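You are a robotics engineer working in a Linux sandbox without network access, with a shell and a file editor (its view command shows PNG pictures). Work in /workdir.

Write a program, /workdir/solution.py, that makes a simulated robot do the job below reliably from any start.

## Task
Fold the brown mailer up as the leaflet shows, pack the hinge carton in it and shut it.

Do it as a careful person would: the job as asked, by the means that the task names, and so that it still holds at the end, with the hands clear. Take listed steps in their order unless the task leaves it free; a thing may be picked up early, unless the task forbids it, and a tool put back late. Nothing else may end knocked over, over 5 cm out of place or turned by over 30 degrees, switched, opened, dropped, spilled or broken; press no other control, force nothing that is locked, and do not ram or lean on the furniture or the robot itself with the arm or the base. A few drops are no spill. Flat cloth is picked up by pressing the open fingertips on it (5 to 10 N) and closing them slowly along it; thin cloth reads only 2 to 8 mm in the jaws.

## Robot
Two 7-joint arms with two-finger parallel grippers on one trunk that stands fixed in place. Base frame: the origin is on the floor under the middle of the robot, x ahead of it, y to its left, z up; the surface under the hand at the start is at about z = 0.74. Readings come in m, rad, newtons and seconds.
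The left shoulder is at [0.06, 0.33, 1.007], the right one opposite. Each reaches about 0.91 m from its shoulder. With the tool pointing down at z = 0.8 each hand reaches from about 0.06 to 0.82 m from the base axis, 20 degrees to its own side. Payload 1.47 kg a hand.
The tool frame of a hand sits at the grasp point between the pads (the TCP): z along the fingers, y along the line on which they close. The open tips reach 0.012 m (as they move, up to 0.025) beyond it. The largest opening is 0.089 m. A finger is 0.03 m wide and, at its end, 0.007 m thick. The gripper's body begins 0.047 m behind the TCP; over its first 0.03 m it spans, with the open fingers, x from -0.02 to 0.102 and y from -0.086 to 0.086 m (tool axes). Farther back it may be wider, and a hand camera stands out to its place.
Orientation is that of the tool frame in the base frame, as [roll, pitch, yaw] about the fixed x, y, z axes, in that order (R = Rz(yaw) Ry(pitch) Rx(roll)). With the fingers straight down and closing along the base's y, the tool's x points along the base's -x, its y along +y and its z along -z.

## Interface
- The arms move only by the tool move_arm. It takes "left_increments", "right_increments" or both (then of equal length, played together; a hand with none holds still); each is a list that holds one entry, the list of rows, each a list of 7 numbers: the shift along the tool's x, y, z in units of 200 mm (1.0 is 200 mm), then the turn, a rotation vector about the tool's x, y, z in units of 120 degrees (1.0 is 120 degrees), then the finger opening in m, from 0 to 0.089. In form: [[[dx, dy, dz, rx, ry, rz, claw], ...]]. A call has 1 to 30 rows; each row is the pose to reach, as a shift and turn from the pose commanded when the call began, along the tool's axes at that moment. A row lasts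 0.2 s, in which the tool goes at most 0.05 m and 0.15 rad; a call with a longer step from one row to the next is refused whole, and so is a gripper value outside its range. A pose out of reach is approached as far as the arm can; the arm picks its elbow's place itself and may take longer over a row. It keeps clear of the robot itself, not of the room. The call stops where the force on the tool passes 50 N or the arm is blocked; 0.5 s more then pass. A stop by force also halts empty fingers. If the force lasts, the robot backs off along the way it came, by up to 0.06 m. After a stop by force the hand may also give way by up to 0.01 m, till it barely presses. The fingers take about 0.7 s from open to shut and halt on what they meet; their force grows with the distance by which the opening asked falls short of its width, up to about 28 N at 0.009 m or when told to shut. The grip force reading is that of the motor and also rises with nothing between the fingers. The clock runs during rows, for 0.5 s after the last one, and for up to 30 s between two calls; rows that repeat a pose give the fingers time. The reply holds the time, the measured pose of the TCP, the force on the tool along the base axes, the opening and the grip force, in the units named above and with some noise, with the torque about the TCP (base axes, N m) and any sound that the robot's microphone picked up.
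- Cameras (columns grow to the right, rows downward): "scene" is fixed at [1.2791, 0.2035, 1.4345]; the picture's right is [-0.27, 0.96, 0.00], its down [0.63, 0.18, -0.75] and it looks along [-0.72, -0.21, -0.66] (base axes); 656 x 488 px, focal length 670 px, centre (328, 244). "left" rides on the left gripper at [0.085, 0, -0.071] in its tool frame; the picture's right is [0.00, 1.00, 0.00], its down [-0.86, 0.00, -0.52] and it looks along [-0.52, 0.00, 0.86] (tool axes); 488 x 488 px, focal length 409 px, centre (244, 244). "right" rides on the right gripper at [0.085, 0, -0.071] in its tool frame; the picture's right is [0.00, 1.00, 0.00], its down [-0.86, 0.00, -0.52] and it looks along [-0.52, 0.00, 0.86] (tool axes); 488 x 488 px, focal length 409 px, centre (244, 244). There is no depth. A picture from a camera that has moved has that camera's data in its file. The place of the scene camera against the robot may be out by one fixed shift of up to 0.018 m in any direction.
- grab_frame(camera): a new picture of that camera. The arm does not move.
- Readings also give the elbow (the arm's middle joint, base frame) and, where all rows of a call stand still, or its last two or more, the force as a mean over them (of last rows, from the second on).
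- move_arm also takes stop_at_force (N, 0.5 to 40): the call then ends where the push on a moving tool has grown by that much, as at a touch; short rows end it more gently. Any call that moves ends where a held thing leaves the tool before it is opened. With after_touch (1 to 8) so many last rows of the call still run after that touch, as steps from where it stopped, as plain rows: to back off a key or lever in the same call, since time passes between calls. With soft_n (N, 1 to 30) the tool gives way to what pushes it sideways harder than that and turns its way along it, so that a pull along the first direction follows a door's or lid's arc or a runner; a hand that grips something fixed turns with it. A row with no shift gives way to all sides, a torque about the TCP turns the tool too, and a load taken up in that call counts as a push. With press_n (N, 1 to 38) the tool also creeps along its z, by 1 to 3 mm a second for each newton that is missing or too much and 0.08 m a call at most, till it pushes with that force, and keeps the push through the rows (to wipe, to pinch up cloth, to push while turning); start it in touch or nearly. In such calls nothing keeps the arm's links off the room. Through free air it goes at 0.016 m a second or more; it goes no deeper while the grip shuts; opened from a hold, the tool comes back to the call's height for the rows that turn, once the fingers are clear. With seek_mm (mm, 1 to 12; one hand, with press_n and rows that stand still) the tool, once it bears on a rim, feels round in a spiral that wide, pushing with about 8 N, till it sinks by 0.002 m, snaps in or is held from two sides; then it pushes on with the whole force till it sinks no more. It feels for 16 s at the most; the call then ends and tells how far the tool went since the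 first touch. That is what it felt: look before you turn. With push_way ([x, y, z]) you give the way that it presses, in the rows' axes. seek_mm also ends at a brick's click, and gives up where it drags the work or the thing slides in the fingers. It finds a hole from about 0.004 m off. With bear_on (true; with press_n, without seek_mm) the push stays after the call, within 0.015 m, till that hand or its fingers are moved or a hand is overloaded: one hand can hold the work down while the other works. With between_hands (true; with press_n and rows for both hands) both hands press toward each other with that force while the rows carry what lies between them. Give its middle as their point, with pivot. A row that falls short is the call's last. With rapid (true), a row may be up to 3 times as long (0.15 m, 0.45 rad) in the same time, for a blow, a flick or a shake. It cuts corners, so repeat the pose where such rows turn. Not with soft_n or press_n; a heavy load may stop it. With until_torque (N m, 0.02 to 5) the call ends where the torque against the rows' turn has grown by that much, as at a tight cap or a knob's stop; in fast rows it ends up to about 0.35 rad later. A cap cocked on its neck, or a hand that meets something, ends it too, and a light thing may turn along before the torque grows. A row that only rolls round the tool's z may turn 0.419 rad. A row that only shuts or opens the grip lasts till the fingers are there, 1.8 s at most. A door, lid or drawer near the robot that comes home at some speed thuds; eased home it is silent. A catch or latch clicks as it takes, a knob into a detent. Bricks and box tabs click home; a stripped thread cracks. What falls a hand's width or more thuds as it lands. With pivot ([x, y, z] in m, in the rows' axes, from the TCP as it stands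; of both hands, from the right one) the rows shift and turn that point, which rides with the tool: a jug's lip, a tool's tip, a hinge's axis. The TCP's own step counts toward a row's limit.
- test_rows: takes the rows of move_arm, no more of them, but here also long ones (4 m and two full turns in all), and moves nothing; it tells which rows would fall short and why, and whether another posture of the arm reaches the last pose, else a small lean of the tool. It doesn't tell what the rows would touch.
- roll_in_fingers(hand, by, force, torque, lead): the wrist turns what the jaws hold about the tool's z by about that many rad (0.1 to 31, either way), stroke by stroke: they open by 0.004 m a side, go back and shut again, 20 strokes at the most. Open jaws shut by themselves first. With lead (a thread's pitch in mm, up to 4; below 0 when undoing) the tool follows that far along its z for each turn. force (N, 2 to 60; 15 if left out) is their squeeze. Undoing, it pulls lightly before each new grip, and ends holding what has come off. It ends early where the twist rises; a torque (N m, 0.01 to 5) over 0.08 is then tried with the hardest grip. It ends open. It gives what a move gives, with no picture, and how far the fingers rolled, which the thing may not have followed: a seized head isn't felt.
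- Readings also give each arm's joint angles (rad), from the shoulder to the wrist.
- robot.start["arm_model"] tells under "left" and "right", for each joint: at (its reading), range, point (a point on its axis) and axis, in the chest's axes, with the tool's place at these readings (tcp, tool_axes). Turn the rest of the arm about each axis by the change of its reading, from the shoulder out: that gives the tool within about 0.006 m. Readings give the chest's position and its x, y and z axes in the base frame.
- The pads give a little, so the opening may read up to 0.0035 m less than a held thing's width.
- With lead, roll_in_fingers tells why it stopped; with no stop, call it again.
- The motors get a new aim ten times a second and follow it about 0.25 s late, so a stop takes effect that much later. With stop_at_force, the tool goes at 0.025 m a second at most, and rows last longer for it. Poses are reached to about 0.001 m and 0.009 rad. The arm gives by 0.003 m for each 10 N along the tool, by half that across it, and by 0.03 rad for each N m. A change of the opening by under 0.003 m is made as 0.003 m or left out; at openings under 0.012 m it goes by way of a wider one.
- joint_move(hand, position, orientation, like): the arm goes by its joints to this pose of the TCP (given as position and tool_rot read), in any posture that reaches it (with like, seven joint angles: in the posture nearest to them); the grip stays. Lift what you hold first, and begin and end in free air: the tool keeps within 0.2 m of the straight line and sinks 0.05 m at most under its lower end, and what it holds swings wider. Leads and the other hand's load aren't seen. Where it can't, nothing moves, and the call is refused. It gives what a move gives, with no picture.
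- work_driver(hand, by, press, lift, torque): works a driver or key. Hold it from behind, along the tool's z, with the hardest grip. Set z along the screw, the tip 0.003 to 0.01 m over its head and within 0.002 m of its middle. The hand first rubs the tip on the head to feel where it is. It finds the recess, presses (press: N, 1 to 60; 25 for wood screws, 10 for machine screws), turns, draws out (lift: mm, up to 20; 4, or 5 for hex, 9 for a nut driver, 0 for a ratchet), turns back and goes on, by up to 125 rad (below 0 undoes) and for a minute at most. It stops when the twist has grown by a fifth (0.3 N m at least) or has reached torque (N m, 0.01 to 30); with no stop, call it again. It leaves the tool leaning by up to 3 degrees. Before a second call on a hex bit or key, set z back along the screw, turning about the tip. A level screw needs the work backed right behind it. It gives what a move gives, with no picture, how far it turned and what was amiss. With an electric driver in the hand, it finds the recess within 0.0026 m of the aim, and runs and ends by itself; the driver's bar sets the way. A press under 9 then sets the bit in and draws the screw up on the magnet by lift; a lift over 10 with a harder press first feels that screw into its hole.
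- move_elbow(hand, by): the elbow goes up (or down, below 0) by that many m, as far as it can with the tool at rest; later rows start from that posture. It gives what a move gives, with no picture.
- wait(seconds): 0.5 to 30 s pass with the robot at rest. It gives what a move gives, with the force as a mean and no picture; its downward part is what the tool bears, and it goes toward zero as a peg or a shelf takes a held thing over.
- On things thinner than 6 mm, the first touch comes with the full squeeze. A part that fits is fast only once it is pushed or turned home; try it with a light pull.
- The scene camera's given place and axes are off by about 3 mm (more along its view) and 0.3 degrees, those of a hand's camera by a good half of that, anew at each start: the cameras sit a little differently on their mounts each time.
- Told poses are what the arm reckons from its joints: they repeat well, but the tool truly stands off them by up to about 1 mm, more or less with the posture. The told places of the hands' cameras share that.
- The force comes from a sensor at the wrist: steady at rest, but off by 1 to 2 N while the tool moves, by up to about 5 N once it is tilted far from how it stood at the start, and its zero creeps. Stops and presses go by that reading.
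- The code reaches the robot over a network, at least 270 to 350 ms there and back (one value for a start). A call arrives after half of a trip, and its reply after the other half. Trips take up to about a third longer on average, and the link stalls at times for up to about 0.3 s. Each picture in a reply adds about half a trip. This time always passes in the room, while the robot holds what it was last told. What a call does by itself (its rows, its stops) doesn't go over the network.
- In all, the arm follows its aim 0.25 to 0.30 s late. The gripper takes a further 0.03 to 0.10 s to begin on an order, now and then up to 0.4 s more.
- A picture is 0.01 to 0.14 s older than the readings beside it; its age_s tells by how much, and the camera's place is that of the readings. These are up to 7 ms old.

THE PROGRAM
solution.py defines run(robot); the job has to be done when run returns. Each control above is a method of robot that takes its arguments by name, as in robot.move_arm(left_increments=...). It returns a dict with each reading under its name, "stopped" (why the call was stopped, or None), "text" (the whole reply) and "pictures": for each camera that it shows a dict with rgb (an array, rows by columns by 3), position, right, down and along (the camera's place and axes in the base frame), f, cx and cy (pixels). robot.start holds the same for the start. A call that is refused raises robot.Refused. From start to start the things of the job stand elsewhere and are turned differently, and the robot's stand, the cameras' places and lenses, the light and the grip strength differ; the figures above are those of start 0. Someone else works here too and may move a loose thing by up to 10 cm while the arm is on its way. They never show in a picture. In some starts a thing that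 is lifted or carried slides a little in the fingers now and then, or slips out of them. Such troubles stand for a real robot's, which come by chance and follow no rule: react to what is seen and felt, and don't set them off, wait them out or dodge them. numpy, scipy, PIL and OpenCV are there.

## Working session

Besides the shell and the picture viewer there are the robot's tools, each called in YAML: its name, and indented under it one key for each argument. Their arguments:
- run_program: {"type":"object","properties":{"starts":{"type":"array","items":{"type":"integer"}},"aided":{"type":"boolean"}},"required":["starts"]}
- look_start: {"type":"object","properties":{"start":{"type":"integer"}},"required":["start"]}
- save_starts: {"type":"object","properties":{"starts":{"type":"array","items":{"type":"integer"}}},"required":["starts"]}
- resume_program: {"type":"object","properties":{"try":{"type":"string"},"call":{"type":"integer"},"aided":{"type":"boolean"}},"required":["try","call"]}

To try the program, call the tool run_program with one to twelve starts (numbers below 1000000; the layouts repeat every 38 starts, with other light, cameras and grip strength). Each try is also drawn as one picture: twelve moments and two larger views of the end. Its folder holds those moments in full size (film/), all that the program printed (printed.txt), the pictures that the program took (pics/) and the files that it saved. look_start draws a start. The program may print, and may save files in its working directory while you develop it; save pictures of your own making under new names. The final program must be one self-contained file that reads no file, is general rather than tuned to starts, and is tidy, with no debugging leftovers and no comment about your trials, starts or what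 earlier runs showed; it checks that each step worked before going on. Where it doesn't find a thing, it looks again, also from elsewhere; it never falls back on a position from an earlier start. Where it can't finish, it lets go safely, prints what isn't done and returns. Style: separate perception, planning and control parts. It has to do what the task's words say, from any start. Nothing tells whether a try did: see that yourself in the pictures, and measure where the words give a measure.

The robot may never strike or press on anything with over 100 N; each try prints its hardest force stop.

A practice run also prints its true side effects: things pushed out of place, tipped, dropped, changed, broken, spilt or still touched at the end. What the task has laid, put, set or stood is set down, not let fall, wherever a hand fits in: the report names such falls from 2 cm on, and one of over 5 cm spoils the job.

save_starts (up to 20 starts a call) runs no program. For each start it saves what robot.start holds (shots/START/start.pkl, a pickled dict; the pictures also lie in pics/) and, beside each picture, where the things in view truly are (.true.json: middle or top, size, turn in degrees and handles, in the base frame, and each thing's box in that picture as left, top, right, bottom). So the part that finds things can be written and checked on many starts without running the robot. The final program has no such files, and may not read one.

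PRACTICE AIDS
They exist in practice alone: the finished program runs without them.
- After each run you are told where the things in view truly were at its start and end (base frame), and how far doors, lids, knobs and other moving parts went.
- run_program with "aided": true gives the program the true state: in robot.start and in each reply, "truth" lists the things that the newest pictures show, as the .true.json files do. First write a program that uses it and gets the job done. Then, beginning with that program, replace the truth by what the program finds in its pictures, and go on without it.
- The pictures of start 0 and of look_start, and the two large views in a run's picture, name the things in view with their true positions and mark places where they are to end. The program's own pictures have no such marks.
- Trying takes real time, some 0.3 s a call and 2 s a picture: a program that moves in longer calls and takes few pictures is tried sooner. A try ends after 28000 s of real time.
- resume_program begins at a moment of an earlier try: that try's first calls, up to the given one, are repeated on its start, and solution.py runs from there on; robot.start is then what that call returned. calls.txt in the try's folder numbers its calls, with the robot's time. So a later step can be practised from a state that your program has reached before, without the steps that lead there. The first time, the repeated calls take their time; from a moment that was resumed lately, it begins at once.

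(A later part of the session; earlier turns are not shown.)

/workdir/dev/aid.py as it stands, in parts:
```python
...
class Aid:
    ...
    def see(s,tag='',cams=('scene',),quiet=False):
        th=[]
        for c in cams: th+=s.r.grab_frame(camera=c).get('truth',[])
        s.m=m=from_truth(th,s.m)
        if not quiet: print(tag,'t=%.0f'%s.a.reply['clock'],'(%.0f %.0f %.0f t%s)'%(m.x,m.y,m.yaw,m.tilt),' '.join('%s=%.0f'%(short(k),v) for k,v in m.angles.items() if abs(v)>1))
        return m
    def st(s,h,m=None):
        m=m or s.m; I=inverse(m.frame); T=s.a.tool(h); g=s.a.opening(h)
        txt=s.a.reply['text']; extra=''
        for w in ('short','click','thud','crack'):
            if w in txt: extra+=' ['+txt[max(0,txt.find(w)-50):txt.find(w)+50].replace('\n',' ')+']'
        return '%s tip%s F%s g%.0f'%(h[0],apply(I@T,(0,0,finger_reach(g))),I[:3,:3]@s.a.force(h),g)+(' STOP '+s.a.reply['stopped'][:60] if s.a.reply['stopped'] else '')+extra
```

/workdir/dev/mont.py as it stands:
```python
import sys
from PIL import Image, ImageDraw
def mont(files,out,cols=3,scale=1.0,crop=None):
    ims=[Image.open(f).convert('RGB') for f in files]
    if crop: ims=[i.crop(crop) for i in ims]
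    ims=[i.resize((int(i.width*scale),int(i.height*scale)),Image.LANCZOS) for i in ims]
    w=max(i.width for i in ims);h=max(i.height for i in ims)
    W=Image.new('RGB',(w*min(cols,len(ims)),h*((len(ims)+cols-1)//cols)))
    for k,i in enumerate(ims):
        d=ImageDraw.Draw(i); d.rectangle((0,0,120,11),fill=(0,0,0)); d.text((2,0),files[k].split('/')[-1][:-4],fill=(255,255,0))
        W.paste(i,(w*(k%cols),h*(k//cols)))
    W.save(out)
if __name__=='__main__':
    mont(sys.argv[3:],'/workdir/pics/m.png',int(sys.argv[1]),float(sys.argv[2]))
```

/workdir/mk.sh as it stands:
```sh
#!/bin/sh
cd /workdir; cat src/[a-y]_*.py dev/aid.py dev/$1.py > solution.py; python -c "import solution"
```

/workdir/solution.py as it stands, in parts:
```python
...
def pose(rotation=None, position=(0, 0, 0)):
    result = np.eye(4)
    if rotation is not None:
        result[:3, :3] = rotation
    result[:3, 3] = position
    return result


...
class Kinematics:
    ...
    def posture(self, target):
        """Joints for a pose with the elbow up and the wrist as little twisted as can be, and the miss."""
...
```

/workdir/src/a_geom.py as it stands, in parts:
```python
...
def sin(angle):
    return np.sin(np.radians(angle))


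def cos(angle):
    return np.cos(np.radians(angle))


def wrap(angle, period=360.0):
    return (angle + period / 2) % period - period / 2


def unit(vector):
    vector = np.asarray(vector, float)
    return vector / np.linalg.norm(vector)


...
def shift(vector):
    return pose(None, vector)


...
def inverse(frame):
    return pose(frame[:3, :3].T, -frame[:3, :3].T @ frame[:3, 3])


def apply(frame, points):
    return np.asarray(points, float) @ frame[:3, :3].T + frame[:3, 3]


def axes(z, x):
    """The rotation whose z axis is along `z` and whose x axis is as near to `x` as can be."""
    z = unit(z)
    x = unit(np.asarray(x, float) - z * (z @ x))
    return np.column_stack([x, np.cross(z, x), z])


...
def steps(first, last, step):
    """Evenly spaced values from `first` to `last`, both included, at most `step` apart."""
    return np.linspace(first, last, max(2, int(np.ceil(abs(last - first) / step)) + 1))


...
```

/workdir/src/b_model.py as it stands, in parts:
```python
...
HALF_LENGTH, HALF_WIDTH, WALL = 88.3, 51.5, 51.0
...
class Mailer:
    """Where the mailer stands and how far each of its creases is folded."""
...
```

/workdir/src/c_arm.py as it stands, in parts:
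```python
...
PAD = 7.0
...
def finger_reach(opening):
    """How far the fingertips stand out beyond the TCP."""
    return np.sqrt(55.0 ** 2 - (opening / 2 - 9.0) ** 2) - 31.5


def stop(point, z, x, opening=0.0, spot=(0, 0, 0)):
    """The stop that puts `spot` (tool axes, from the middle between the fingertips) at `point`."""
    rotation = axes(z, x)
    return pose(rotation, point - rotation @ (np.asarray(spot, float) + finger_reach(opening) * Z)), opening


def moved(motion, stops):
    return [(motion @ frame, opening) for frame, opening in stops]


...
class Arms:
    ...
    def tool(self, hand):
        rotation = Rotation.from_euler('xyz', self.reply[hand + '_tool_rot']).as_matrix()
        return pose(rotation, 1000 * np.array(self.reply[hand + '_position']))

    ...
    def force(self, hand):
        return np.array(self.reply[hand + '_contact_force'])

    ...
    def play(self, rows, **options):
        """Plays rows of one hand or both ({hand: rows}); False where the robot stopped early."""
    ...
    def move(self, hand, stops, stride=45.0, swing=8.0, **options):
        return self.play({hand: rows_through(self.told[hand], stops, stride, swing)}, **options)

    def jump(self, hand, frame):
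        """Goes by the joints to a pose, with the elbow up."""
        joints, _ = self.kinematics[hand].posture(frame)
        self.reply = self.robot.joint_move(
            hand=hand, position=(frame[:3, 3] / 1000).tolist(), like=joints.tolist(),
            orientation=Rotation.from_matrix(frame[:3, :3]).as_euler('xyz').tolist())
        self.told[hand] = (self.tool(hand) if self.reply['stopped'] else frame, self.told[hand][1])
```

run_program:
  starts: [24]
  aided: true

```text
start 24: the program ran to its end; ended at 17 s after 12 calls; force stops 0; side effects: rb box is still touched; rb box front is still touched; picture: runs/011_start24/film.png
truly, at the start (base frame, m): brown mailer middle [0.566, 0.059, 0.741], turned -179.0 degrees; hinge carton middle [0.816, -0.001, 0.753], turned -17.0 degrees; brown mailer inside top [0.567, 0.055, 0.743], turned -179.0 degrees; mailer leaflet middle [0.55, -0.304, 0.873], turned 180.0 degrees; brown mailer right front ear middle [0.457, 0.132, 0.741], turned to -0.0 degrees (shut 90.0, open 0.0); brown mailer right wall top middle [0.424, 0.056, 0.741], turned to -0.0 degrees (shut 90.0, open 0.0); brown mailer right inner wall middle [0.396, 0.055, 0.741], turned to 0.0 degrees (shut 90.0, open 0.0); brown mailer right outer wall middle [0.452, 0.057, 0.741], turned to -0.0 degrees (shut 90.0, open 0.0); brown mailer front wall middle [0.565, 0.136, 0.741], turned to 0.0 degrees (shut 90.0, open 0.0); brown mailer right lid wing middle [0.475, -0.096, 0.741], turned to 0.0 degrees (shut 90.0, open 0.0); brown mailer tuck flap middle [0.572, -0.165, 0.741], turned to -0.0 degrees (shut 90.0, open 0.0); brown mailer right back ear middle [0.461, -0.019, 0.741], turned to 0.0 degrees (shut 90.0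, open 0.0); brown mailer lid middle [0.57, -0.093, 0.741], turned to -0.0 degrees (shut 90.0, open 0.0); brown mailer back wall middle [0.568, -0.018, 0.741], turned to -0.0 degrees (shut 90.0, open 0.0); brown mailer left front ear middle [0.672, 0.138, 0.741], turned to -0.0 degrees (shut 90.0, open 0.0); brown mailer left lid wing middle [0.665, -0.092, 0.741], turned to 0.0 degrees (shut 90.0, open 0.0)
truly, at the end (base frame, m): brown mailer middle [0.54, 0.065, 0.741], turned -172.0 degrees; hinge carton middle [0.816, -0.001, 0.753], turned -17.0 degrees; brown mailer inside top [0.541, 0.061, 0.743], turned -172.0 degrees; brown mailer front wall middle [0.529, 0.14, 0.742], turned to 0.0 degrees (shut 90.0, open 0.0); brown mailer right front ear middle [0.423, 0.124, 0.742], turned to 0.0 degrees (shut 90.0, open 0.0); brown mailer right outer wall middle [0.427, 0.048, 0.742], turned to 0.1 degrees (shut 90.0, open 0.0); brown mailer right wall top middle [0.399, 0.044, 0.742], turned to -0.0 degrees (shut 90.0, open 0.0); brown mailer right inner wall middle [0.371, 0.04, 0.742], turned to -0.0 degrees (shut 90.0, open 0.0); brown mailer back wall middle [0.551, -0.012, 0.741], turned to -0.0 degrees (shut 90.0, open 0.0); brown mailer right back ear middle [0.445, -0.026, 0.742], turned to 0.0 degrees (shut 90.0, open 0.0); brown mailer left front ear middle [0.635, 0.155, 0.742], turned to 0.0 degrees (shut 90.0, open 0.0); brown mailer left outer wall middle [0.653, 0.081, 0.742], turned to 0.1 degrees (shut 90.0, open 0.0); brown mailer left back ear middle [0.657, 0.005, 0.742], turned to 0.2 degrees (shut 90.0, open 0.0); brown mailer left wall top middle [0.681, 0.085, 0.742], turned to -0.0 degrees (shut 90.0, open 0.0); brown mailer right lid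 wing middle [0.467, -0.101, 0.742], turned to 0.1 degrees (shut 90.0, open 0.0); brown mailer lid middle [0.562, -0.086, 0.741], turned to 0.0 degrees (shut 90.0, open 0.0)
truly, parts that move: brown mailer right front ear turns from 90 (shut) to 0 (open) degrees: -0 at the start, -0 to -0 on the way, 0 at the end; brown mailer right wall top turns from 90 (shut) to 0 (open) degrees: -0 at the start, -0 to -0 on the way, -0 at the end; brown mailer right inner wall turns from 90 (shut) to 0 (open) degrees: 0 at the start, 0 to 0 on the way, -0 at the end; brown mailer right outer wall turns from 90 (shut) to 0 (open) degrees: -0 at the start, -0 to 0.2 on the way, 0.1 at the end; brown mailer front wall turns from 90 (shut) to 0 (open) degrees: 0 at the start, 0 to 0.2 on the way, 0 at the end; brown mailer right lid wing turns from 90 (shut) to 0 (open) degrees: 0 at the start, 0 to 0.2 on the way, 0.1 at the end; brown mailer tuck flap turns from 90 (shut) to 0 (open) degrees: -0 at the start, -0 to -0 on the way, -0 at the end; brown mailer right back ear turns from 90 (shut) to 0 (open) degrees: 0 at the start, 0 to 0 on the way, 0 at the end
start t=0 (566 59 1 t0) 
l tip[ 2.2 -1.2  2.5] F[0.8 0.6 8.5] g83
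l tip[-20.4  11.2   3.4] F[0.4 0.8 2.8] g88 STOP stopped in row 4 (left hand): the held thing left the tool; 
drag t=9 (554 67 2 t0) 
l tip[-9.8  2.7  2.9] F[0.  1.2 2.7] g88
turn 20 t=11 (554 61 4 t0) 
l tip[-9.1  9.   2.6] F[-0.7  1.2  3.6] g88
turn 40 t=14 (556 57 6 t0) 
l tip[-66.4  49.6   3.1] F[ 1.7 -0.4  3.9] g88
both t=16 (540 65 8 t0)
```

```bash
cd /workdir; cat > dev/e4.py <<'E'
def run(robot):
    D=Aid(robot,24); a=D.a; m=D.see('start')
    h='left'
    first=True
    for g,z,tilt,d in ((0,-8,0,(-40,0,0)),(0,-20,0,(0,40,0)),(0,-10,25,(-40,0,0)),(60,-10,0,(0,40,0)),(60,-10,0,(40,0,0)),(60,-8,25,(0,-40,0))):
        S=lambda z:moved(m.frame,[stop((0,0,z),(0,sin(tilt),-cos(tilt)),-Y,g)])[0]
        if first: a.jump(h,S(150)[0]); first=False
        a.move(h,[S(30),S(30),S(30),S(30),S(20)]); a.move(h,[S(z)],stride=6); print(g,z,tilt,d,D.st(h))
        T0=a.told[h][0]
        a.move(h,[(shift(d)@T0,g)],stride=5); print('  ',D.st(h)); m=D.see('  drag')
        a.move(h,[(shift((0,0,40))@a.tool(h),g)])
E
./mk.sh e4
```

```text
(no output)
```

run_program:
  starts: [24]
  aided: true

```text
start 24: the program ran to its end; ended at 53 s after 32 calls; force stops 5, the hardest at 50 N; side effects: none; picture: runs/012_start24/film.png
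truly, at the start (base frame, m): brown mailer middle [0.566, 0.059, 0.741], turned -179.0 degrees; hinge carton middle [0.816, -0.001, 0.753], turned -17.0 degrees; brown mailer inside top [0.567, 0.055, 0.743], turned -179.0 degrees; mailer leaflet middle [0.55, -0.304, 0.873], turned 180.0 degrees; brown mailer right front ear middle [0.457, 0.132, 0.741], turned to -0.0 degrees (shut 90.0, open 0.0); brown mailer right wall top middle [0.424, 0.056, 0.741], turned to -0.0 degrees (shut 90.0, open 0.0); brown mailer right inner wall middle [0.396, 0.055, 0.741], turned to 0.0 degrees (shut 90.0, open 0.0); brown mailer right outer wall middle [0.452, 0.057, 0.741], turned to -0.0 degrees (shut 90.0, open 0.0); brown mailer front wall middle [0.565, 0.136, 0.741], turned to 0.0 degrees (shut 90.0, open 0.0); brown mailer right lid wing middle [0.475, -0.096, 0.741], turned to 0.0 degrees (shut 90.0, open 0.0); brown mailer tuck flap middle [0.572, -0.165, 0.741], turned to -0.0 degrees (shut 90.0, open 0.0); brown mailer right back ear middle [0.461, -0.019, 0.741], turned to 0.0 degrees (shut 90.0, open 0.0); brown mailer lid middle [0.57, -0.093, 0.741], turned to -0.0 degrees (shut 90.0, open 0.0); brown mailer back wall middle [0.568, -0.018, 0.741], turned to -0.0 degrees (shut 90.0, open 0.0); brown mailer left front ear middle [0.672, 0.138, 0.741], turned to -0.0 degrees (shut 90.0, open 0.0); brown mailer left lid wing middle [0.665, -0.092, 0.741], turned to 0.0 degrees (shut 90.0, open 0.0)
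truly, at the end (base frame, m): brown mailer middle [0.576, 0.064, 0.742], turned -179.0 degrees; hinge carton middle [0.817, -0.002, 0.753], turned -17.0 degrees; brown mailer inside top [0.576, 0.06, 0.743], turned -179.0 degrees; brown mailer back wall middle [0.577, -0.014, 0.742], turned to 0.2 degrees (shut 90.0, open 0.0); brown mailer front wall middle [0.575, 0.14, 0.742], turned to 1.0 degrees (shut 90.0, open 0.0); brown mailer left outer wall middle [0.69, 0.065, 0.742], turned to 0.5 degrees (shut 90.0, open 0.0); brown mailer right outer wall middle [0.462, 0.062, 0.742], turned to 1.0 degrees (shut 90.0, open 0.0); brown mailer left back ear middle [0.684, -0.01, 0.742], turned to 0.5 degrees (shut 90.0, open 0.0); brown mailer right back ear middle [0.47, -0.014, 0.742], turned to 0.9 degrees (shut 90.0, open 0.0); brown mailer left front ear middle [0.682, 0.141, 0.742], turned to 0.4 degrees (shut 90.0, open 0.0); brown mailer right front ear middle [0.468, 0.137, 0.742], turned to 0.8 degrees (shut 90.0, open 0.0); brown mailer left wall top middle [0.719, 0.066, 0.742], turned to 0.2 degrees (shut 90.0, open 0.0); brown mailer lid middle [0.578, -0.089, 0.742], turned to -0.1 degrees (shut 90.0, open 0.0); brown mailer right wall top middle [0.433, 0.061, 0.742], turned to -0.1 degrees (shut 90.0, open 0.0); brown mailer left inner wall middle [0.747, 0.066, 0.742], turned to 0.2 degrees (shut 90.0, open 0.0); brown mailer left lid wing middle [0.674, -0.088, 0.742], turned to 0.2 degrees (shut 90.0, open 0.0)
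truly, parts that move: brown mailer right front ear turns from 90 (shut) to 0 (open) degrees: -0 at the start, -0 to 0.8 on the way, 0.8 at the end; brown mailer right wall top turns from 90 (shut) to 0 (open) degrees: -0 at the start, -0.1 to -0 on the way, -0.1 at the end; brown mailer right inner wall turns from 90 (shut) to 0 (open) degrees: 0 at the start, -0.1 to 0 on the way, -0.1 at the end; brown mailer right outer wall turns from 90 (shut) to 0 (open) degrees: -0 at the start, -0 to 1 on the way, 1 at the end; brown mailer front wall turns from 90 (shut) to 0 (open) degrees: 0 at the start, 0 to 1 on the way, 1 at the end; brown mailer right lid wing turns from 90 (shut) to 0 (open) degrees: 0 at the start, 0 to 0 on the way, 0 at the end; brown mailer tuck flap turns from 90 (shut) to 0 (open) degrees: -0 at the start, -0 to -0 on the way, -0 at the end; brown mailer right back ear turns from 90 (shut) to 0 (open) degrees: 0 at the start, 0 to 0.9 on the way, 0.9 at the end
start t=0 (566 59 1 t0) 
0 -8 0 (-40, 0, 0) l tip[ 2.1 -1.2  2.5] F[-5.5  3.3 18.4] g0
   l tip[-32.3  -0.1   2.6] F[ 4.4  1.2 14.1] g0
  drag t=10 (548 58 2 t0) 
0 -20 0 (0, 40, 0) l tip[ 2.6 -1.9  3. ] F[-0.2  0.4  1.1] g0 STOP stopped in row 7 (left hand): the force on the tool passed i
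   l tip[ 5.1 38.2  2.7] F[-0.1 -1.   2.5] g0
  drag t=18 (551 72 2 t0) 
0 -10 25 (-40, 0, 0) l tip[ 3.3 -1.7  8.2] F[-11.3   7.4  35.2] g0
   l tip[-3.9 -3.1  9. ] F[-0.4  0.3  1.2] g0 STOP stopped in row 6 (left hand): the force on the tool passed i
  drag t=26 (549 69 2 t0) 
60 -10 0 (0, 40, 0) l tip[ 3.5 -0.4  2.5] F[-4.1  5.  21.7] g62
   l tip[3.1 0.6 3.2] F[-0.2  1.5  4. ] g59 STOP stopped in row 4 (left hand): the force on the tool passed i
  drag t=34 (551 69 2 t0) 
60 -10 0 (40, 0, 0) l tip[ 1.5 -0.9  2.3] F[-6.7  4.7 21.9] g62
   l tip[39.1 -5.7  3.2] F[-1.3  0.6  3. ] g59 STOP stopped in row 8 (left hand): the force on the tool passed i
  drag t=42 (574 65 1 t0) 
60 -8 25 (0, -40, 0) l tip[ 3.2 -0.7  8.2] F[-8.6  7.2 30.4] g63
   l tip[ 5.6 -3.1  8.7] F[-1.5  0.6  4.1] g59 STOP stopped in row 3 (left hand): the force on the tool passed i
  drag t=50 (576 64 1 t0)
```

```bash
cd /workdir; cat runs/010_start24/printed.txt | cut -c1-200
```

```text
right jm [0.57 0.48 0.02 1.48 0.23 1.06 2.03] 0.0 -> [0.593, 0.48, -0.017, 1.478, 0.251, 1.068, 2.016] None 5.9
5 [ 0.8 -1.8  7.8] [-0.8 -0.9  4.3]
-10 [ 2.4 -1.3  6.2] [-7.3 -6.1 24.3]
left jm [0.29 0.19 0.   1.82 0.   1.13 0.32] 0.0 -> [0.318, 0.194, -0.026, 1.813, 0.005, 1.136, 0.309] None 15.6
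6 [ -0.3 102.6   2.3] [ 0.3 11.  -0.4]  t=24.4 [0.567, 0.06, 0.741] -179.0 0 {'front wall': 2.5}
12 [  0.1 102.    7.3] [ 0.5 10.5 -1.2]  t=26.6 [0.567, 0.06, 0.741] -179.0 0 {'front wall': 8.2}
18 [ -0.1 101.   12.5] [ 1.1 10.2 -2. ]  t=28.8 [0.567, 0.06, 0.741] -179.0 0 {'front wall': 14.1}
24 [ 0.3 99.5 16.8] [ 0.  11.5 -1. ]  t=30.9 [0.568, 0.06, 0.741] -179.0 0 {'front wall': 19.5}
30 [ 0.3 96.5 23.3] [-0.3 11.   0.2]  t=33.0 [0.568, 0.059, 0.741] -179.0 0 {'front wall': 27.6}
36 [ 0.5 93.7 28.2] [-1.1 11.5  2. ]  t=35.1 [0.568, 0.059, 0.741] -179.0 0 {'front wall': 33.9}
45 [ 0.7 87.7 35.5] [-1.2 10.3  3.9]  t=37.3 [0.568, 0.059, 0.741] -179.0 0 {'front wall': 45.0}
60 [ 3.4 84.6 39.1] [-3.2 14.8  9.7] held t=42.6 [0.569, 0.058, 0.741] -180.0 0 {'front wall': 47.8}
[ 0.4 11.6  4.6] free t=45.6 [0.569, 0.058, 0.741] -180.0 0 {'front wall': 19.5}
90 [ 1.  55.9 42.3] [-0.3  4.8  1.9] held t=50.5 [0.569, 0.058, 0.741] -180.0 0 {'front wall': 84.9}
[1.4 2.3 2.4] free t=54.6 [0.569, 0.058, 0.741] -180.0 0 {'front wall': 33.1}
110 [-0.4 40.3 40.6] [-0.8  3.9  2.3] held t=60.4 [0.569, 0.058, 0.741] -180.0 0 {'front wall': 107.2}
[0.5 0.6 0.9] free t=64.7 [0.569, 0.058, 0.741] -179.0 0 {'front wall': 46.7}
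130 [-0.4 27.8 34. ] [-2.1  3.5  2. ] held t=70.6 [0.57, 0.058, 0.741] -179.0 0 {'front wall': 127.9}
[0.  0.2 0.3] free t=74.9 [0.57, 0.058, 0.741] -179.0 0 {'front wall': 68.8}
later t=74.9 [0.57, 0.059, 0.741] -180.0 0 {'front wall': 68.8}
```

```bash
cd /workdir; python - <<'E'
import re
s=open('src/c_arm.py').read()
s+='''
    def bear(self, hand, force, way=-Z):
        """Leans on what the fingers touch, and keeps leaning on it while the other hand works."""
        frame, opening = self.told[hand]
        done = self.play({hand: [(frame, opening)] * 8}, press_n=force, bear_on=True,
                         push_way=(frame[:3, :3].T @ way).tolist())
        self.told[hand] = (self.tool(hand), opening)
        return done

    def settle(self, hand):
        """Takes the read pose for the told one; for a free hand after a call that has moved it by itself."""
        self.told[hand] = (self.tool(hand), self.told[hand][1])
'''
open('src/c_arm.py','w').write(s)
E
cat > dev/ops.py <<'E'
def leaning(toward, lean):
    """tool z for a tool whose top leans by `lean` toward the horizontal way `toward`"""
    return -cos(lean)*Z - sin(lean)*unit(toward)
def blade(point, way, lean, flip):
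    """closed fingers, flat side facing -way, top leaning toward +way; leading lower edge at point"""
    x=flip*np.cross(way,Z)
    R=axes(leaning(way,lean),x); side=-np.sign(R[:,1]@way)
    return stop(np.asarray(point,float),R[:,2],x,0.0,(0,side*PAD,0))
def tip_of(a,h,m,way=None):
    T=inverse(m.frame)@a.tool(h); s=0 if way is None else -np.sign(T[:3,1]@way)*PAD
    return apply(T,(0,s,finger_reach(a.told[h][1])))
def pin(D,h,m,point,toward,lean,x,force,g=0.0):
    a=D.a; z=leaning(toward,lean)
    S=lambda d:moved(m.frame,[stop(np.array(point,float)+d*Z,z,x,g)])[0]
    a.jump(h,S(150)[0]); a.move(h,[S(20),S(8+10*sin(lean))]); a.bear(h,force); print('pin',D.st(h,m))
def unpin(D,h,up=120,out=(0,0,0)):
    a=D.a; T,g=a.told[h]; a.move(h,[(shift(30*Z)@T,g),(shift(up*Z+np.array(out))@T,g)]); a.settle(h)
def touch_edge(D,h,m,way,side,reach,flip,force):
    a=D.a
    S=lambda r,z:moved(m.frame,[blade(way*r+side+z*Z,way,0,flip)])[0]
    a.jump(h,S(reach+12,150)[0]); a.move(h,[S(reach+12,20),S(reach+12,6),S(reach+11,-1)])
    f0=a.force(h); print('down',D.st(h,m))
    r=reach-force/2.0
    for k in range(3):
        a.move(h,[S(r,-1)],stride=4)
        f=(m.frame[:3,:3]@way)@(a.force(h)-f0); edge=tip_of(a,h,m,way)@way
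        print('touch %.1f %.1f %.1f'%(r,edge,f),D.st(h,m))
        if abs(f-force)<0.2*force: break
        r-=np.clip((force-f)/1.8,-4,5)
    return edge,edge-r,f
def fold_front(D,w,m,flip,top=143):
    a=D.a; U=0*X
    edge,give,f=touch_edge(D,w,m,Y,U,102.3,flip,10)
    root=edge-50.8; soft=give/f
    def S(th,r,below,force,lean):
        p=U+Y*(root+r*cos(th)+1.5*sin(th)-soft*force*(sin(th) if th>90 else 1))+Z*(1.5+r*sin(th)-1.5*cos(th)-below+(soft*force*cos(th) if th>90 else 0))
        return moved(m.frame,[blade(p,Y,lean,flip)])[0]
    path=[S(t,50.8,np.interp(t,[0,30,60],[1,2,5.5]),np.interp(t,[0,25,60,90],[f,f,5,4]),0) for t in steps(0,90,3)]
    a.move(w,path); print(D.st(w,m)); D.see('F90')
    path=[S(t,np.interp(t,[90,110],[45.3,42]),0,4.3,np.interp(t,[92,115],[0,45])) for t in steps(92,top,3)]
    a.move(w,path+path[-1:]); print(D.st(w,m)); D.see('Ftop')
    path=[S(t,42,0,0,45) for t in steps(top,60,8)]
    a.move(w,path+[(shift(100*Z)@path[-1][0],0)]); D.see('Frest')
def grip_wall(D,h,m,u,lean,x,low=15,toward=None):
    a=D.a; z=leaning(X*np.sign(u) if toward is None else toward,lean)
    S=lambda d,g:moved(m.frame,[(shift(-d*z)@stop(np.array([u,HALF_WIDTH,low]),z,x,3)[0],g)])[0]
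    a.jump(h,S(130,40)[0]); a.move(h,[S(120,40),S(80,40),S(50,40),S(0,40)]); print('around',D.st(h,m))
    a.move(h,[S(0,g) for g in (30,20,10,0,0,0)]); print('grip',D.st(h,m))
def carry(D,h,m,goal):
    a=D.a; T,g=a.told[h]; rel=inverse(m.frame)@T; path=[]
    dy=wrap(goal.yaw-m.yaw)
    for t in steps(0,1,0.04):
        s=min(1,t/0.5); r=max(0,(t-0.2)/0.8)
        path.append((Mailer(m.x+(goal.x-m.x)*s,m.y+(goal.y-m.y)*s,m.yaw+dy*r).frame@rel,g))
    a.move(h,path); print('carried',D.st(h,goal))
def let_go(D,h,g=36,back=130):
    a=D.a; T,_=a.told[h]
    a.move(h,[(T,g)]*4+[(T@shift(-back*Z),g)]); a.settle(h)
E
cat > dev/e5.py <<'E'
def run(robot):
    D=Aid(robot,24); a=D.a; m=D.see('start')
    pin(D,'right',m,(0,-15,0),-Y,20,-Y,18)
    fold_front(D,'left',m,1)
    unpin(D,'right',200,(-100,-100,0))
    m=D.see('F')
    grip_wall(D,'left',m,30,0,X); D.see('gripped')
    goal=Mailer(410,-207+285,90)
    carry(D,'left',m,goal); D.see('carried')
    let_go(D,'left'); D.see('free')
E
sed -i 's#dev/aid.py#dev/aid.py dev/ops.py#' mk.sh; ./mk.sh e5
```

```text
(no output)
```

run_program:
  starts: [24]
  aided: true

```text
start 24: the program ran to its end; ended at 56 s after 24 calls; force stops 0; side effects: none; picture: runs/013_start24/film.png
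truly, at the start (base frame, m): brown mailer middle [0.566, 0.059, 0.741], turned -179.0 degrees; hinge carton middle [0.816, -0.001, 0.753], turned -17.0 degrees; brown mailer inside top [0.567, 0.055, 0.743], turned -179.0 degrees; mailer leaflet middle [0.55, -0.304, 0.873], turned 180.0 degrees; brown mailer right front ear middle [0.457, 0.132, 0.741], turned to -0.0 degrees (shut 90.0, open 0.0); brown mailer right wall top middle [0.424, 0.056, 0.741], turned to -0.0 degrees (shut 90.0, open 0.0); brown mailer right inner wall middle [0.396, 0.055, 0.741], turned to 0.0 degrees (shut 90.0, open 0.0); brown mailer right outer wall middle [0.452, 0.057, 0.741], turned to -0.0 degrees (shut 90.0, open 0.0); brown mailer front wall middle [0.565, 0.136, 0.741], turned to 0.0 degrees (shut 90.0, open 0.0); brown mailer right lid wing middle [0.475, -0.096, 0.741], turned to 0.0 degrees (shut 90.0, open 0.0); brown mailer tuck flap middle [0.572, -0.165, 0.741], turned to -0.0 degrees (shut 90.0, open 0.0); brown mailer right back ear middle [0.461, -0.019, 0.741], turned to 0.0 degrees (shut 90.0, open 0.0); brown mailer lid middle [0.57, -0.093, 0.741], turned to -0.0 degrees (shut 90.0, open 0.0); brown mailer back wall middle [0.568, -0.018, 0.741], turned to -0.0 degrees (shut 90.0, open 0.0); brown mailer left front ear middle [0.672, 0.138, 0.741], turned to -0.0 degrees (shut 90.0, open 0.0); brown mailer left lid wing middle [0.665, -0.092, 0.741], turned to 0.0 degrees (shut 90.0, open 0.0)
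truly, at the end (base frame, m): brown mailer middle [0.568, 0.06, 0.742], turned -179.0 degrees; hinge carton middle [0.816, -0.001, 0.753], turned -17.0 degrees; brown mailer inside top [0.568, 0.056, 0.743], turned -179.0 degrees; brown mailer right inner wall middle [0.397, 0.056, 0.742], turned to -0.0 degrees (shut 90.0, open 0.0); brown mailer right wall top middle [0.425, 0.056, 0.742], turned to -0.0 degrees (shut 90.0, open 0.0); brown mailer right front ear middle [0.459, 0.133, 0.742], turned to 0.0 degrees (shut 90.0, open 0.0); brown mailer right outer wall middle [0.454, 0.057, 0.742], turned to 0.0 degrees (shut 90.0, open 0.0); brown mailer right lid wing middle [0.476, -0.096, 0.742], turned to 0.0 degrees (shut 90.0, open 0.0); brown mailer right back ear middle [0.463, -0.018, 0.742], turned to 0.0 degrees (shut 90.0, open 0.0); brown mailer lid middle [0.572, -0.093, 0.742], turned to -0.0 degrees (shut 90.0, open 0.0); brown mailer back wall middle [0.57, -0.017, 0.742], turned to 0.0 degrees (shut 90.0, open 0.0); brown mailer tuck flap middle [0.573, -0.164, 0.742], turned to 0.0 degrees (shut 90.0, open 0.0); brown mailer front wall middle [0.566, 0.136, 0.742], turned to 0.0 degrees (shut 90.0, open 0.0); mailer leaflet middle [0.55, -0.304, 0.873], turned 180.0 degrees; brown mailer left lid wing middle [0.667, -0.091, 0.742], turned to -0.0 degrees (shut 90.0, open 0.0); brown mailer left back ear middle [0.677, -0.013, 0.742], turned to 0.0 degrees (shut 90.0, open 0.0)
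truly, parts that move: brown mailer right front ear turns from 90 (shut) to 0 (open) degrees: -0 at the start, -0 to -0 on the way, 0 at the end; brown mailer right wall top turns from 90 (shut) to 0 (open) degrees: -0 at the start, -0 to -0 on the way, -0 at the end; brown mailer right inner wall turns from 90 (shut) to 0 (open) degrees: 0 at the start, 0 to 0 on the way, -0 at the end; brown mailer right outer wall turns from 90 (shut) to 0 (open) degrees: -0 at the start, -0 to -0 on the way, 0 at the end; brown mailer front wall turns from 90 (shut) to 0 (open) degrees: 0 at the start, 0 to 0 on the way, 0 at the end; brown mailer right lid wing turns from 90 (shut) to 0 (open) degrees: 0 at the start, 0 to 0 on the way, 0 at the end; brown mailer tuck flap turns from 90 (shut) to 0 (open) degrees: -0 at the start, -0 to -0 on the way, 0 at the end; brown mailer right back ear turns from 90 (shut) to 0 (open) degrees: 0 at the start, 0 to 0 on the way, 0 at the end
start t=0 (566 59 1 t0) 
pin r tip[  2.  -13.8   9. ] F[-6.1 -3.1 18.2] g0
down l tip[ -0.4 120.1   0.1] F[-0.7  0.6  2.1] g0
touch 97.3 103.7 8.5 l tip[ -0.2 110.7  -0.2] F[-2.8  9.2  5. ] g0
l tip[-0.3 58.3 47.2] F[0.1 0.2 0.1] g0
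F90 t=26 (568 60 1 t0) 
l tip[-0.2 23.6 20.9] F[0.  0.3 0.4] g0
Ftop t=31 (569 60 1 t0) 
Frest t=36 (569 60 1 t0) 
F t=38 (568 60 1 t0) 
around l tip[30.6 51.4 15.9] F[0.  0.2 0.5] g40
grip l tip[30.3 51.5 15.2] F[-0.1  0.3  0.1] g0
gripped t=46 (568 60 1 t0) 
carried l tip[30.  52.  15.2] F[ 0.2 -0.1  0.2] g0
carried t=52 (568 60 1 t0) 
free t=55 (568 60 1 t0)
```

```bash
cd /workdir; cat runs/013_start24/calls.txt | head -12; python dev/mont.py 3 0.7 $(ls runs/013_start24/film/*.png | sed -n 4,9p)
```

```text
1 0.2 s grab_frame
2 6.2 s joint_move
3 7.8 s move_arm
4 10.3 s move_arm
5 14.5 s joint_move
6 16.4 s move_arm
7 18.1 s move_arm
8 25.0 s move_arm
9 26.0 s move_arm
10 26.3 s grab_frame
11 31.1 s move_arm
12 31.5 s grab_frame
```

View /workdir/pics/m.png

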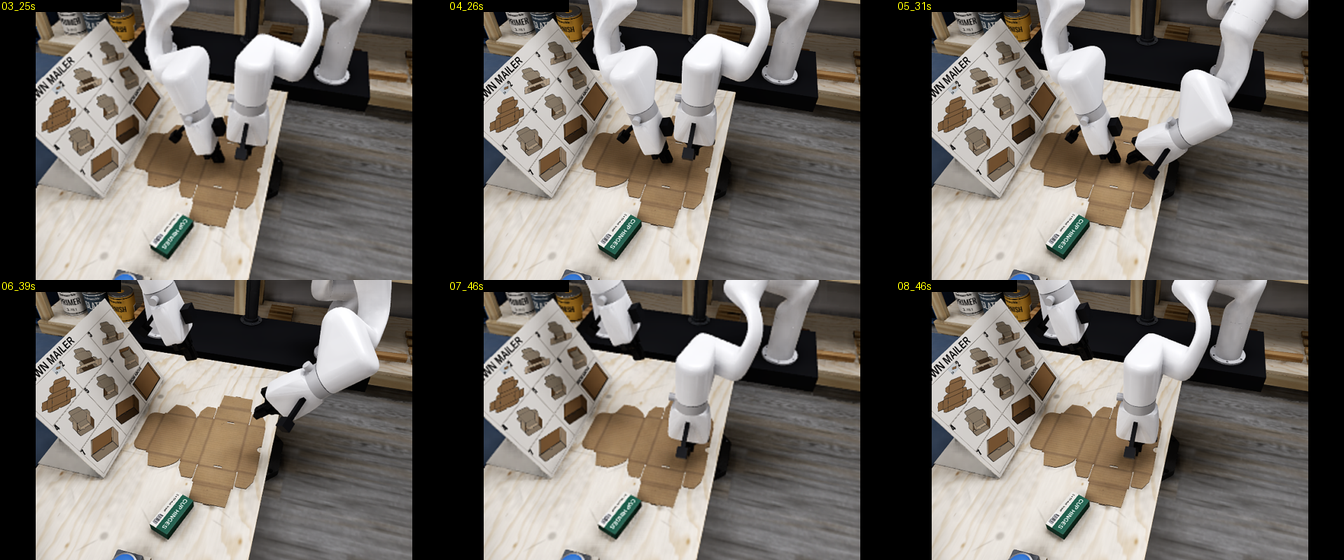

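```bash
cd /workdir; cat > dev/e6.py <<'E'
def run(robot):
    D=Aid(robot,24); a=D.a; m=D.see('start')
    pin(D,'right',m,(0,-15,0),-Y,20,-Y,20); m=D.see('pinned')
    w='left'; first=True
    for U,r,step,z0 in ((30,96,3,-1),(30,96,1.2,-1),(30,93,3,-1),(0,93,3,-1),(30,99,1.2,-1),(30,93,6,-1)):
        S=lambda r,z:moved(m.frame,[blade(Y*r+U*X+z*Z,Y,0,1)])[0]
        if first: a.jump(w,S(114,150)[0]); first=False
        a.move(w,[S(114,20),S(114,6),S(112,z0)]); a.move(w,[S(r,z0)],stride=4); t0=D.st(w,m)
        a.move(w,[S(r-51+51*cos(t),z0+51*sin(t)) for t in steps(0,14,step)]); print((U,r,step),t0,'->',D.st(w,m),D.see(quiet=True).angles['front'])
        a.move(w,[S(114,12)])
E
./mk.sh e6
```

```text
(no output)
```

run_program:
  starts: [24]
  aided: true

```text
start 24: the program ran to its end; ended at 62 s after 36 calls; force stops 0; side effects: rb box is still touched; picture: runs/014_start24/film.png
truly, at the start (base frame, m): brown mailer middle [0.566, 0.059, 0.741], turned -179.0 degrees; hinge carton middle [0.816, -0.001, 0.753], turned -17.0 degrees; brown mailer inside top [0.567, 0.055, 0.743], turned -179.0 degrees; mailer leaflet middle [0.55, -0.304, 0.873], turned 180.0 degrees; brown mailer right front ear middle [0.457, 0.132, 0.741], turned to -0.0 degrees (shut 90.0, open 0.0); brown mailer right wall top middle [0.424, 0.056, 0.741], turned to -0.0 degrees (shut 90.0, open 0.0); brown mailer right inner wall middle [0.396, 0.055, 0.741], turned to 0.0 degrees (shut 90.0, open 0.0); brown mailer right outer wall middle [0.452, 0.057, 0.741], turned to -0.0 degrees (shut 90.0, open 0.0); brown mailer front wall middle [0.565, 0.136, 0.741], turned to 0.0 degrees (shut 90.0, open 0.0); brown mailer right lid wing middle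 [0.475, -0.096, 0.741], turned to 0.0 degrees (shut 90.0, open 0.0); brown mailer tuck flap middle [0.572, -0.165, 0.741], turned to -0.0 degrees (shut 90.0, open 0.0); brown mailer right back ear middle [0.461, -0.019, 0.741], turned to 0.0 degrees (shut 90.0, open 0.0); brown mailer lid middle [0.57, -0.093, 0.741], turned to -0.0 degrees (shut 90.0, open 0.0); brown mailer back wall middle [0.568, -0.018, 0.741], turned to -0.0 degrees (shut 90.0, open 0.0); brown mailer left front ear middle [0.672, 0.138, 0.741], turned to -0.0 degrees (shut 90.0, open 0.0); brown mailer left lid wing middle [0.665, -0.092, 0.741], turned to 0.0 degrees (shut 90.0, open 0.0)
truly, at the end (base frame, m): brown mailer middle [0.57, 0.059, 0.741], turned -179.0 degrees; hinge carton middle [0.816, -0.001, 0.753], turned -17.0 degrees; brown mailer inside top [0.57, 0.055, 0.743], turned -179.0 degrees; brown mailer back wall middle [0.571, -0.018, 0.741], turned to 0.0 degrees (shut 90.0, open 0.0); brown mailer front wall middle [0.569, 0.136, 0.741], turned to -0.0 degrees (shut 90.0, open 0.0); brown mailer left front ear middle [0.676, 0.137, 0.742], turned to 0.0 degrees (shut 90.0, open 0.0); brown mailer right outer wall middle [0.456, 0.057, 0.742], turned to 0.0 degrees (shut 90.0, open 0.0); brown mailer left outer wall middle [0.684, 0.061, 0.742], turned to 0.0 degrees (shut 90.0, open 0.0); brown mailer right back ear middle [0.464, -0.018, 0.742], turned to 0.0 degrees (shut 90.0, open 0.0); brown mailer left back ear middle [0.678, -0.015, 0.742], turned to 0.0 degrees (shut 90.0, open 0.0); brown mailer lid middle [0.572, -0.093, 0.742], turned to -0.0 degrees (shut 90.0, open 0.0); brown mailer right front ear middle [0.462, 0.133, 0.742], turned to 0.0 degrees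 (shut 90.0, open 0.0); brown mailer right wall top middle [0.427, 0.057, 0.742], turned to -0.0 degrees (shut 90.0, open 0.0); brown mailer left wall top middle [0.713, 0.062, 0.742], turned to -0.0 degrees (shut 90.0, open 0.0); brown mailer right lid wing middle [0.477, -0.096, 0.742], turned to -0.0 degrees (shut 90.0, open 0.0); brown mailer left lid wing middle [0.668, -0.093, 0.742], turned to -0.0 degrees (shut 90.0, open 0.0)
truly, parts that move: brown mailer right front ear turns from 90 (shut) to 0 (open) degrees: -0 at the start, -0 to -0 on the way, 0 at the end; brown mailer right wall top turns from 90 (shut) to 0 (open) degrees: -0 at the start, -0 to -0 on the way, -0 at the end; brown mailer right inner wall turns from 90 (shut) to 0 (open) degrees: 0 at the start, 0 to 0 on the way, 0 at the end; brown mailer right outer wall turns from 90 (shut) to 0 (open) degrees: -0 at the start, -0 to -0 on the way, 0 at the end; brown mailer front wall turns from 90 (shut) to 0 (open) degrees: 0 at the start, 0 to 11 on the way, -0 at the end; brown mailer right lid wing turns from 90 (shut) to 0 (open) degrees: 0 at the start, 0 to 0 on the way, -0 at the end; brown mailer tuck flap turns from 90 (shut) to 0 (open) degrees: -0 at the start, -0 to -0 on the way, -0 at the end; brown mailer right back ear turns from 90 (shut) to 0 (open) degrees: 0 at the start, 0 to 0 on the way, 0 at the end
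start t=0 (566 59 1 t0) 
pin r tip[  2.  -13.7   9. ] F[-7.  -3.7 20. ] g0
pinned t=10 (568 60 1 t0) 
(30, 96, 3) l tip[ 30.2 109.5  -0.3] F[-1.9  8.4  3.7] g0 -> l tip[ 30.2 108.3   9.1] F[ 2.   7.6 -2. ] g0 10.7
(30, 96, 1.2) l tip[ 30.1 109.3   0. ] F[-0.8  8.6  3.2] g0 -> l tip[ 30.2 108.4   9.7] F[ 1.2  7.8 -1.8] g0 11.0
(30, 93, 3) l tip[ 30.4 108.9  -0.1] F[-0.9 10.6  3.9] g0 -> l tip[ 30.6 107.3   9.2] F[ 2.1 10.1 -1.5] g0 10.6
(0, 93, 3) l tip[  0.6 108.9   0. ] F[-2.3 12.   5.2] g0 -> l tip[  0.7 107.8   9.1] F[ 0.4 11.1 -1.3] g0 10.5
(30, 99, 1.2) l tip[ 30.9 109.   -0.1] F[-1.   5.5  4.4] g0 -> l tip[ 29.9 104.3  11.2] F[0.3 0.1 0.3] g0 0.6
(30, 93, 6) l tip[ 30.2 108.7  -0.4] F[-3.  11.8  7. ] g0 -> l tip[ 30.5 107.4   7.6] F[ 1.4 10.1 -1.5] g0 9.4
```

```bash
cd /workdir; sed -i 's/U=0\*X/U=30*X/; s/102.3,flip,10)/102.3,flip,13)/' dev/ops.py
python - <<'E'
s=open('/workdir/dev/ops.py').read()
s=s.replace("a.move(w,path); print(D.st(w,m)); D.see('F90')","a.move(w,path[:11]); print(D.st(w,m)); D.see('F30'); a.move(w,path[11:]); print(D.st(w,m)); D.see('F90')")
open('/workdir/dev/ops.py','w').write(s)
E
sed -i "s/(0,-15,0),-Y,20,-Y,18)/(25,-15,0),-Y,20,-Y,26); m=D.see('pinned')/" dev/e5.py; ./mk.sh e5
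```

```text
(no output)
```

run_program:
  starts: [24]
  aided: true

```text
start 24: the program ran to its end; ended at 65 s after 27 calls; force stops 0; side effects: none; picture: runs/015_start24/film.png
truly, at the start (base frame, m): brown mailer middle [0.566, 0.059, 0.741], turned -179.0 degrees; hinge carton middle [0.816, -0.001, 0.753], turned -17.0 degrees; brown mailer inside top [0.567, 0.055, 0.743], turned -179.0 degrees; mailer leaflet middle [0.55, -0.304, 0.873], turned 180.0 degrees; brown mailer right front ear middle [0.457, 0.132, 0.741], turned to -0.0 degrees (shut 90.0, open 0.0); brown mailer right wall top middle [0.424, 0.056, 0.741], turned to -0.0 degrees (shut 90.0, open 0.0); brown mailer right inner wall middle [0.396, 0.055, 0.741], turned to 0.0 degrees (shut 90.0, open 0.0); brown mailer right outer wall middle [0.452, 0.057, 0.741], turned to -0.0 degrees (shut 90.0, open 0.0); brown mailer front wall middle [0.565, 0.136, 0.741], turned to 0.0 degrees (shut 90.0, open 0.0); brown mailer right lid wing middle [0.475, -0.096, 0.741], turned to 0.0 degrees (shut 90.0, open 0.0); brown mailer tuck flap middle [0.572, -0.165, 0.741], turned to -0.0 degrees (shut 90.0, open 0.0); brown mailer right back ear middle [0.461, -0.019, 0.741], turned to 0.0 degrees (shut 90.0, open 0.0); brown mailer lid middle [0.57, -0.093, 0.741], turned to -0.0 degrees (shut 90.0, open 0.0); brown mailer back wall middle [0.568, -0.018, 0.741], turned to -0.0 degrees (shut 90.0, open 0.0); brown mailer left front ear middle [0.672, 0.138, 0.741], turned to -0.0 degrees (shut 90.0, open 0.0); brown mailer left lid wing middle [0.665, -0.092, 0.741], turned to 0.0 degrees (shut 90.0, open 0.0)
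truly, at the end (base frame, m): brown mailer middle [0.41, 0.078, 0.742], turned -90.0 degrees; hinge carton middle [0.816, -0.001, 0.753], turned -17.0 degrees; brown mailer inside top [0.414, 0.078, 0.743], turned -90.0 degrees; brown mailer front wall middle [0.353, 0.078, 0.766], turned to 76.0 degrees (shut 90.0, open 0.0); brown mailer left front ear middle [0.352, 0.186, 0.765], turned to -2.5 degrees (shut 90.0, open 0.0); brown mailer left outer wall middle [0.411, 0.192, 0.742], turned to 0.3 degrees (shut 90.0, open 0.0); brown mailer right front ear middle [0.352, -0.029, 0.765], turned to -2.5 degrees (shut 90.0, open 0.0); brown mailer left wall top middle [0.411, 0.221, 0.742], turned to -0.0 degrees (shut 90.0, open 0.0); brown mailer back wall middle [0.487, 0.078, 0.742], turned to 0.0 degrees (shut 90.0, open 0.0); brown mailer right back ear middle [0.486, -0.029, 0.742], turned to 0.1 degrees (shut 90.0, open 0.0); brown mailer left back ear middle [0.486, 0.185, 0.742], turned to 0.2 degrees (shut 90.0, open 0.0); brown mailer left inner wall middle [0.411, 0.249, 0.742], turned to -0.0 degrees (shut 90.0, open 0.0); brown mailer right outer wall middle [0.41, -0.036, 0.742], turned to 0.2 degrees (shut 90.0, open 0.0); brown mailer right wall top middle [0.41, -0.065, 0.742], turned to -0.0 degrees (shut 90.0, open 0.0); brown mailer right lid wing middle [0.563, -0.017, 0.742], turned to 0.1 degrees (shut 90.0, open 0.0); brown mailer right inner wall middle [0.41, -0.093, 0.742], turned to -0.0 degrees (shut 90.0, open 0.0)
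truly, parts that move: brown mailer right front ear turns from 90 (shut) to 0 (open) degrees: -0 at the start, -14.8 to -0 on the way, -2.5 at the end; brown mailer right wall top turns from 90 (shut) to 0 (open) degrees: -0 at the start, -0 to -0 on the way, -0 at the end; brown mailer right inner wall turns from 90 (shut) to 0 (open) degrees: 0 at the start, 0 to 0 on the way, -0 at the end; brown mailer right outer wall turns from 90 (shut) to 0 (open) degrees: -0 at the start, -0 to 0.2 on the way, 0.2 at the end; brown mailer front wall turns from 90 (shut) to 0 (open) degrees: 0 at the start, 0 to 141.9 on the way, 76 at the end; brown mailer right lid wing turns from 90 (shut) to 0 (open) degrees: 0 at the start, 0 to 0.1 on the way, 0.1 at the end; brown mailer tuck flap turns from 90 (shut) to 0 (open) degrees: -0 at the start, -0 to -0 on the way, -0 at the end; brown mailer right back ear turns from 90 (shut) to 0 (open) degrees: 0 at the start, 0 to 0.1 on the way, 0.1 at the end
start t=0 (566 59 1 t0) 
pin r tip[ 27.7 -13.7   8.8] F[-8.4 -4.8 25.5] g0
pinned t=10 (569 61 1 t0) 
down l tip[ 29.8 120.5  -0.1] F[0.5 0.5 2. ] g0
touch 95.8 102.3 8.3 l tip[ 29.3 109.3   0. ] F[-2.1  8.8  4.1] g0
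touch 93.2 101.9 11.0 l tip[ 29.6 108.9   0. ] F[-3.2 11.5  5.1] g0
l tip[ 29.9 103.6  21.4] F[ 0.4 10.  -0.4] g0
F30 t=23 (569 61 1 t0) front=26
l tip[30.7 57.8 51.3] F[-1.3  3.7  7.5] g0
F90 t=28 (570 61 1 t0) front=90
l tip[30.4 25.4 24.3] F[-5.   8.1  9.1] g0
Ftop t=34 (570 61 1 t0) front=142 fe+=-15 fe-=-15
Frest t=39 (570 61 1 t0) front=76 fe+=-2 fe-=-2
F t=42 (569 60 1 t0) front=76 fe+=-2 fe-=-2
around l tip[29.9 51.5 14.8] F[0.3 0.2 0.1] g40
grip l tip[30.2 51.9 15. ] F[0.3 0.2 0.3] g3
gripped t=54 (570 59 1 t0) front=90 fe+=-2 fe-=-2
carried l tip[30.3 51.1 15.4] F[ 0.2 -0.2  0.5] g3
carried t=61 (410 78 90 t0) front=90 fe+=-2 fe-=-2
free t=64 (410 78 90 t0) front=76 fe+=-2 fe-=-2
```

```bash
cd /workdir; python - <<'E'
s=open('/workdir/dev/ops.py').read()
i=s.index('def fold_front'); j=s.index('def grip_wall')
s=s[:i]+'''def fold_front(D,w,m,flip,tops=(138,)):
    a=D.a; U=30*X
    edge,give,f=touch_edge(D,w,m,Y,U,102.3,flip,13)
    root=edge-50.8; soft=give/f
    def S(y,z,lean): return moved(m.frame,[blade(U+Y*(root+y)+Z*z,Y,lean,flip)])[0]
    def P(th,r,lean,lead=0): return S(r*cos(th+lead)+1.5*sin(th),1.5+r*sin(th+lead)-1.5*cos(th),lean)
    path=[S(50.8*cos(t)-give*np.interp(t,[0,25,40],[1,1,0.8]),-1+50.8*sin(t),0) for t in steps(0,39,3)]
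    a.move(w,path); print(D.st(w,m)); D.see('F39')
    a.move(w,[P(t,44,np.interp(t,[42,62],[0,45]),4) for t in steps(42,62,2.5)]); print(D.st(w,m)); D.see('F62')
    cur=64
    for top in tops:
        path=[P(t,43,45,3.5) for t in steps(cur,top,4)]
        a.move(w,path+path[-1:]); print(D.st(w,m)); D.see('Ftop')
        path=[P(t,43,45) for t in steps(top,60,8)]; cur=60
        a.move(w,path); D.see('Frest')
    a.move(w,[(shift(100*Z)@path[-1][0],0)])
'''+s[j:]
open('/workdir/dev/ops.py','w').write(s)
E
sed -i "s/fold_front(D,'left',m,1)/fold_front(D,'left',m,1,(120,130,138,146,154))/" dev/e5.py; ./mk.sh e5
```

```text
(no output)
```

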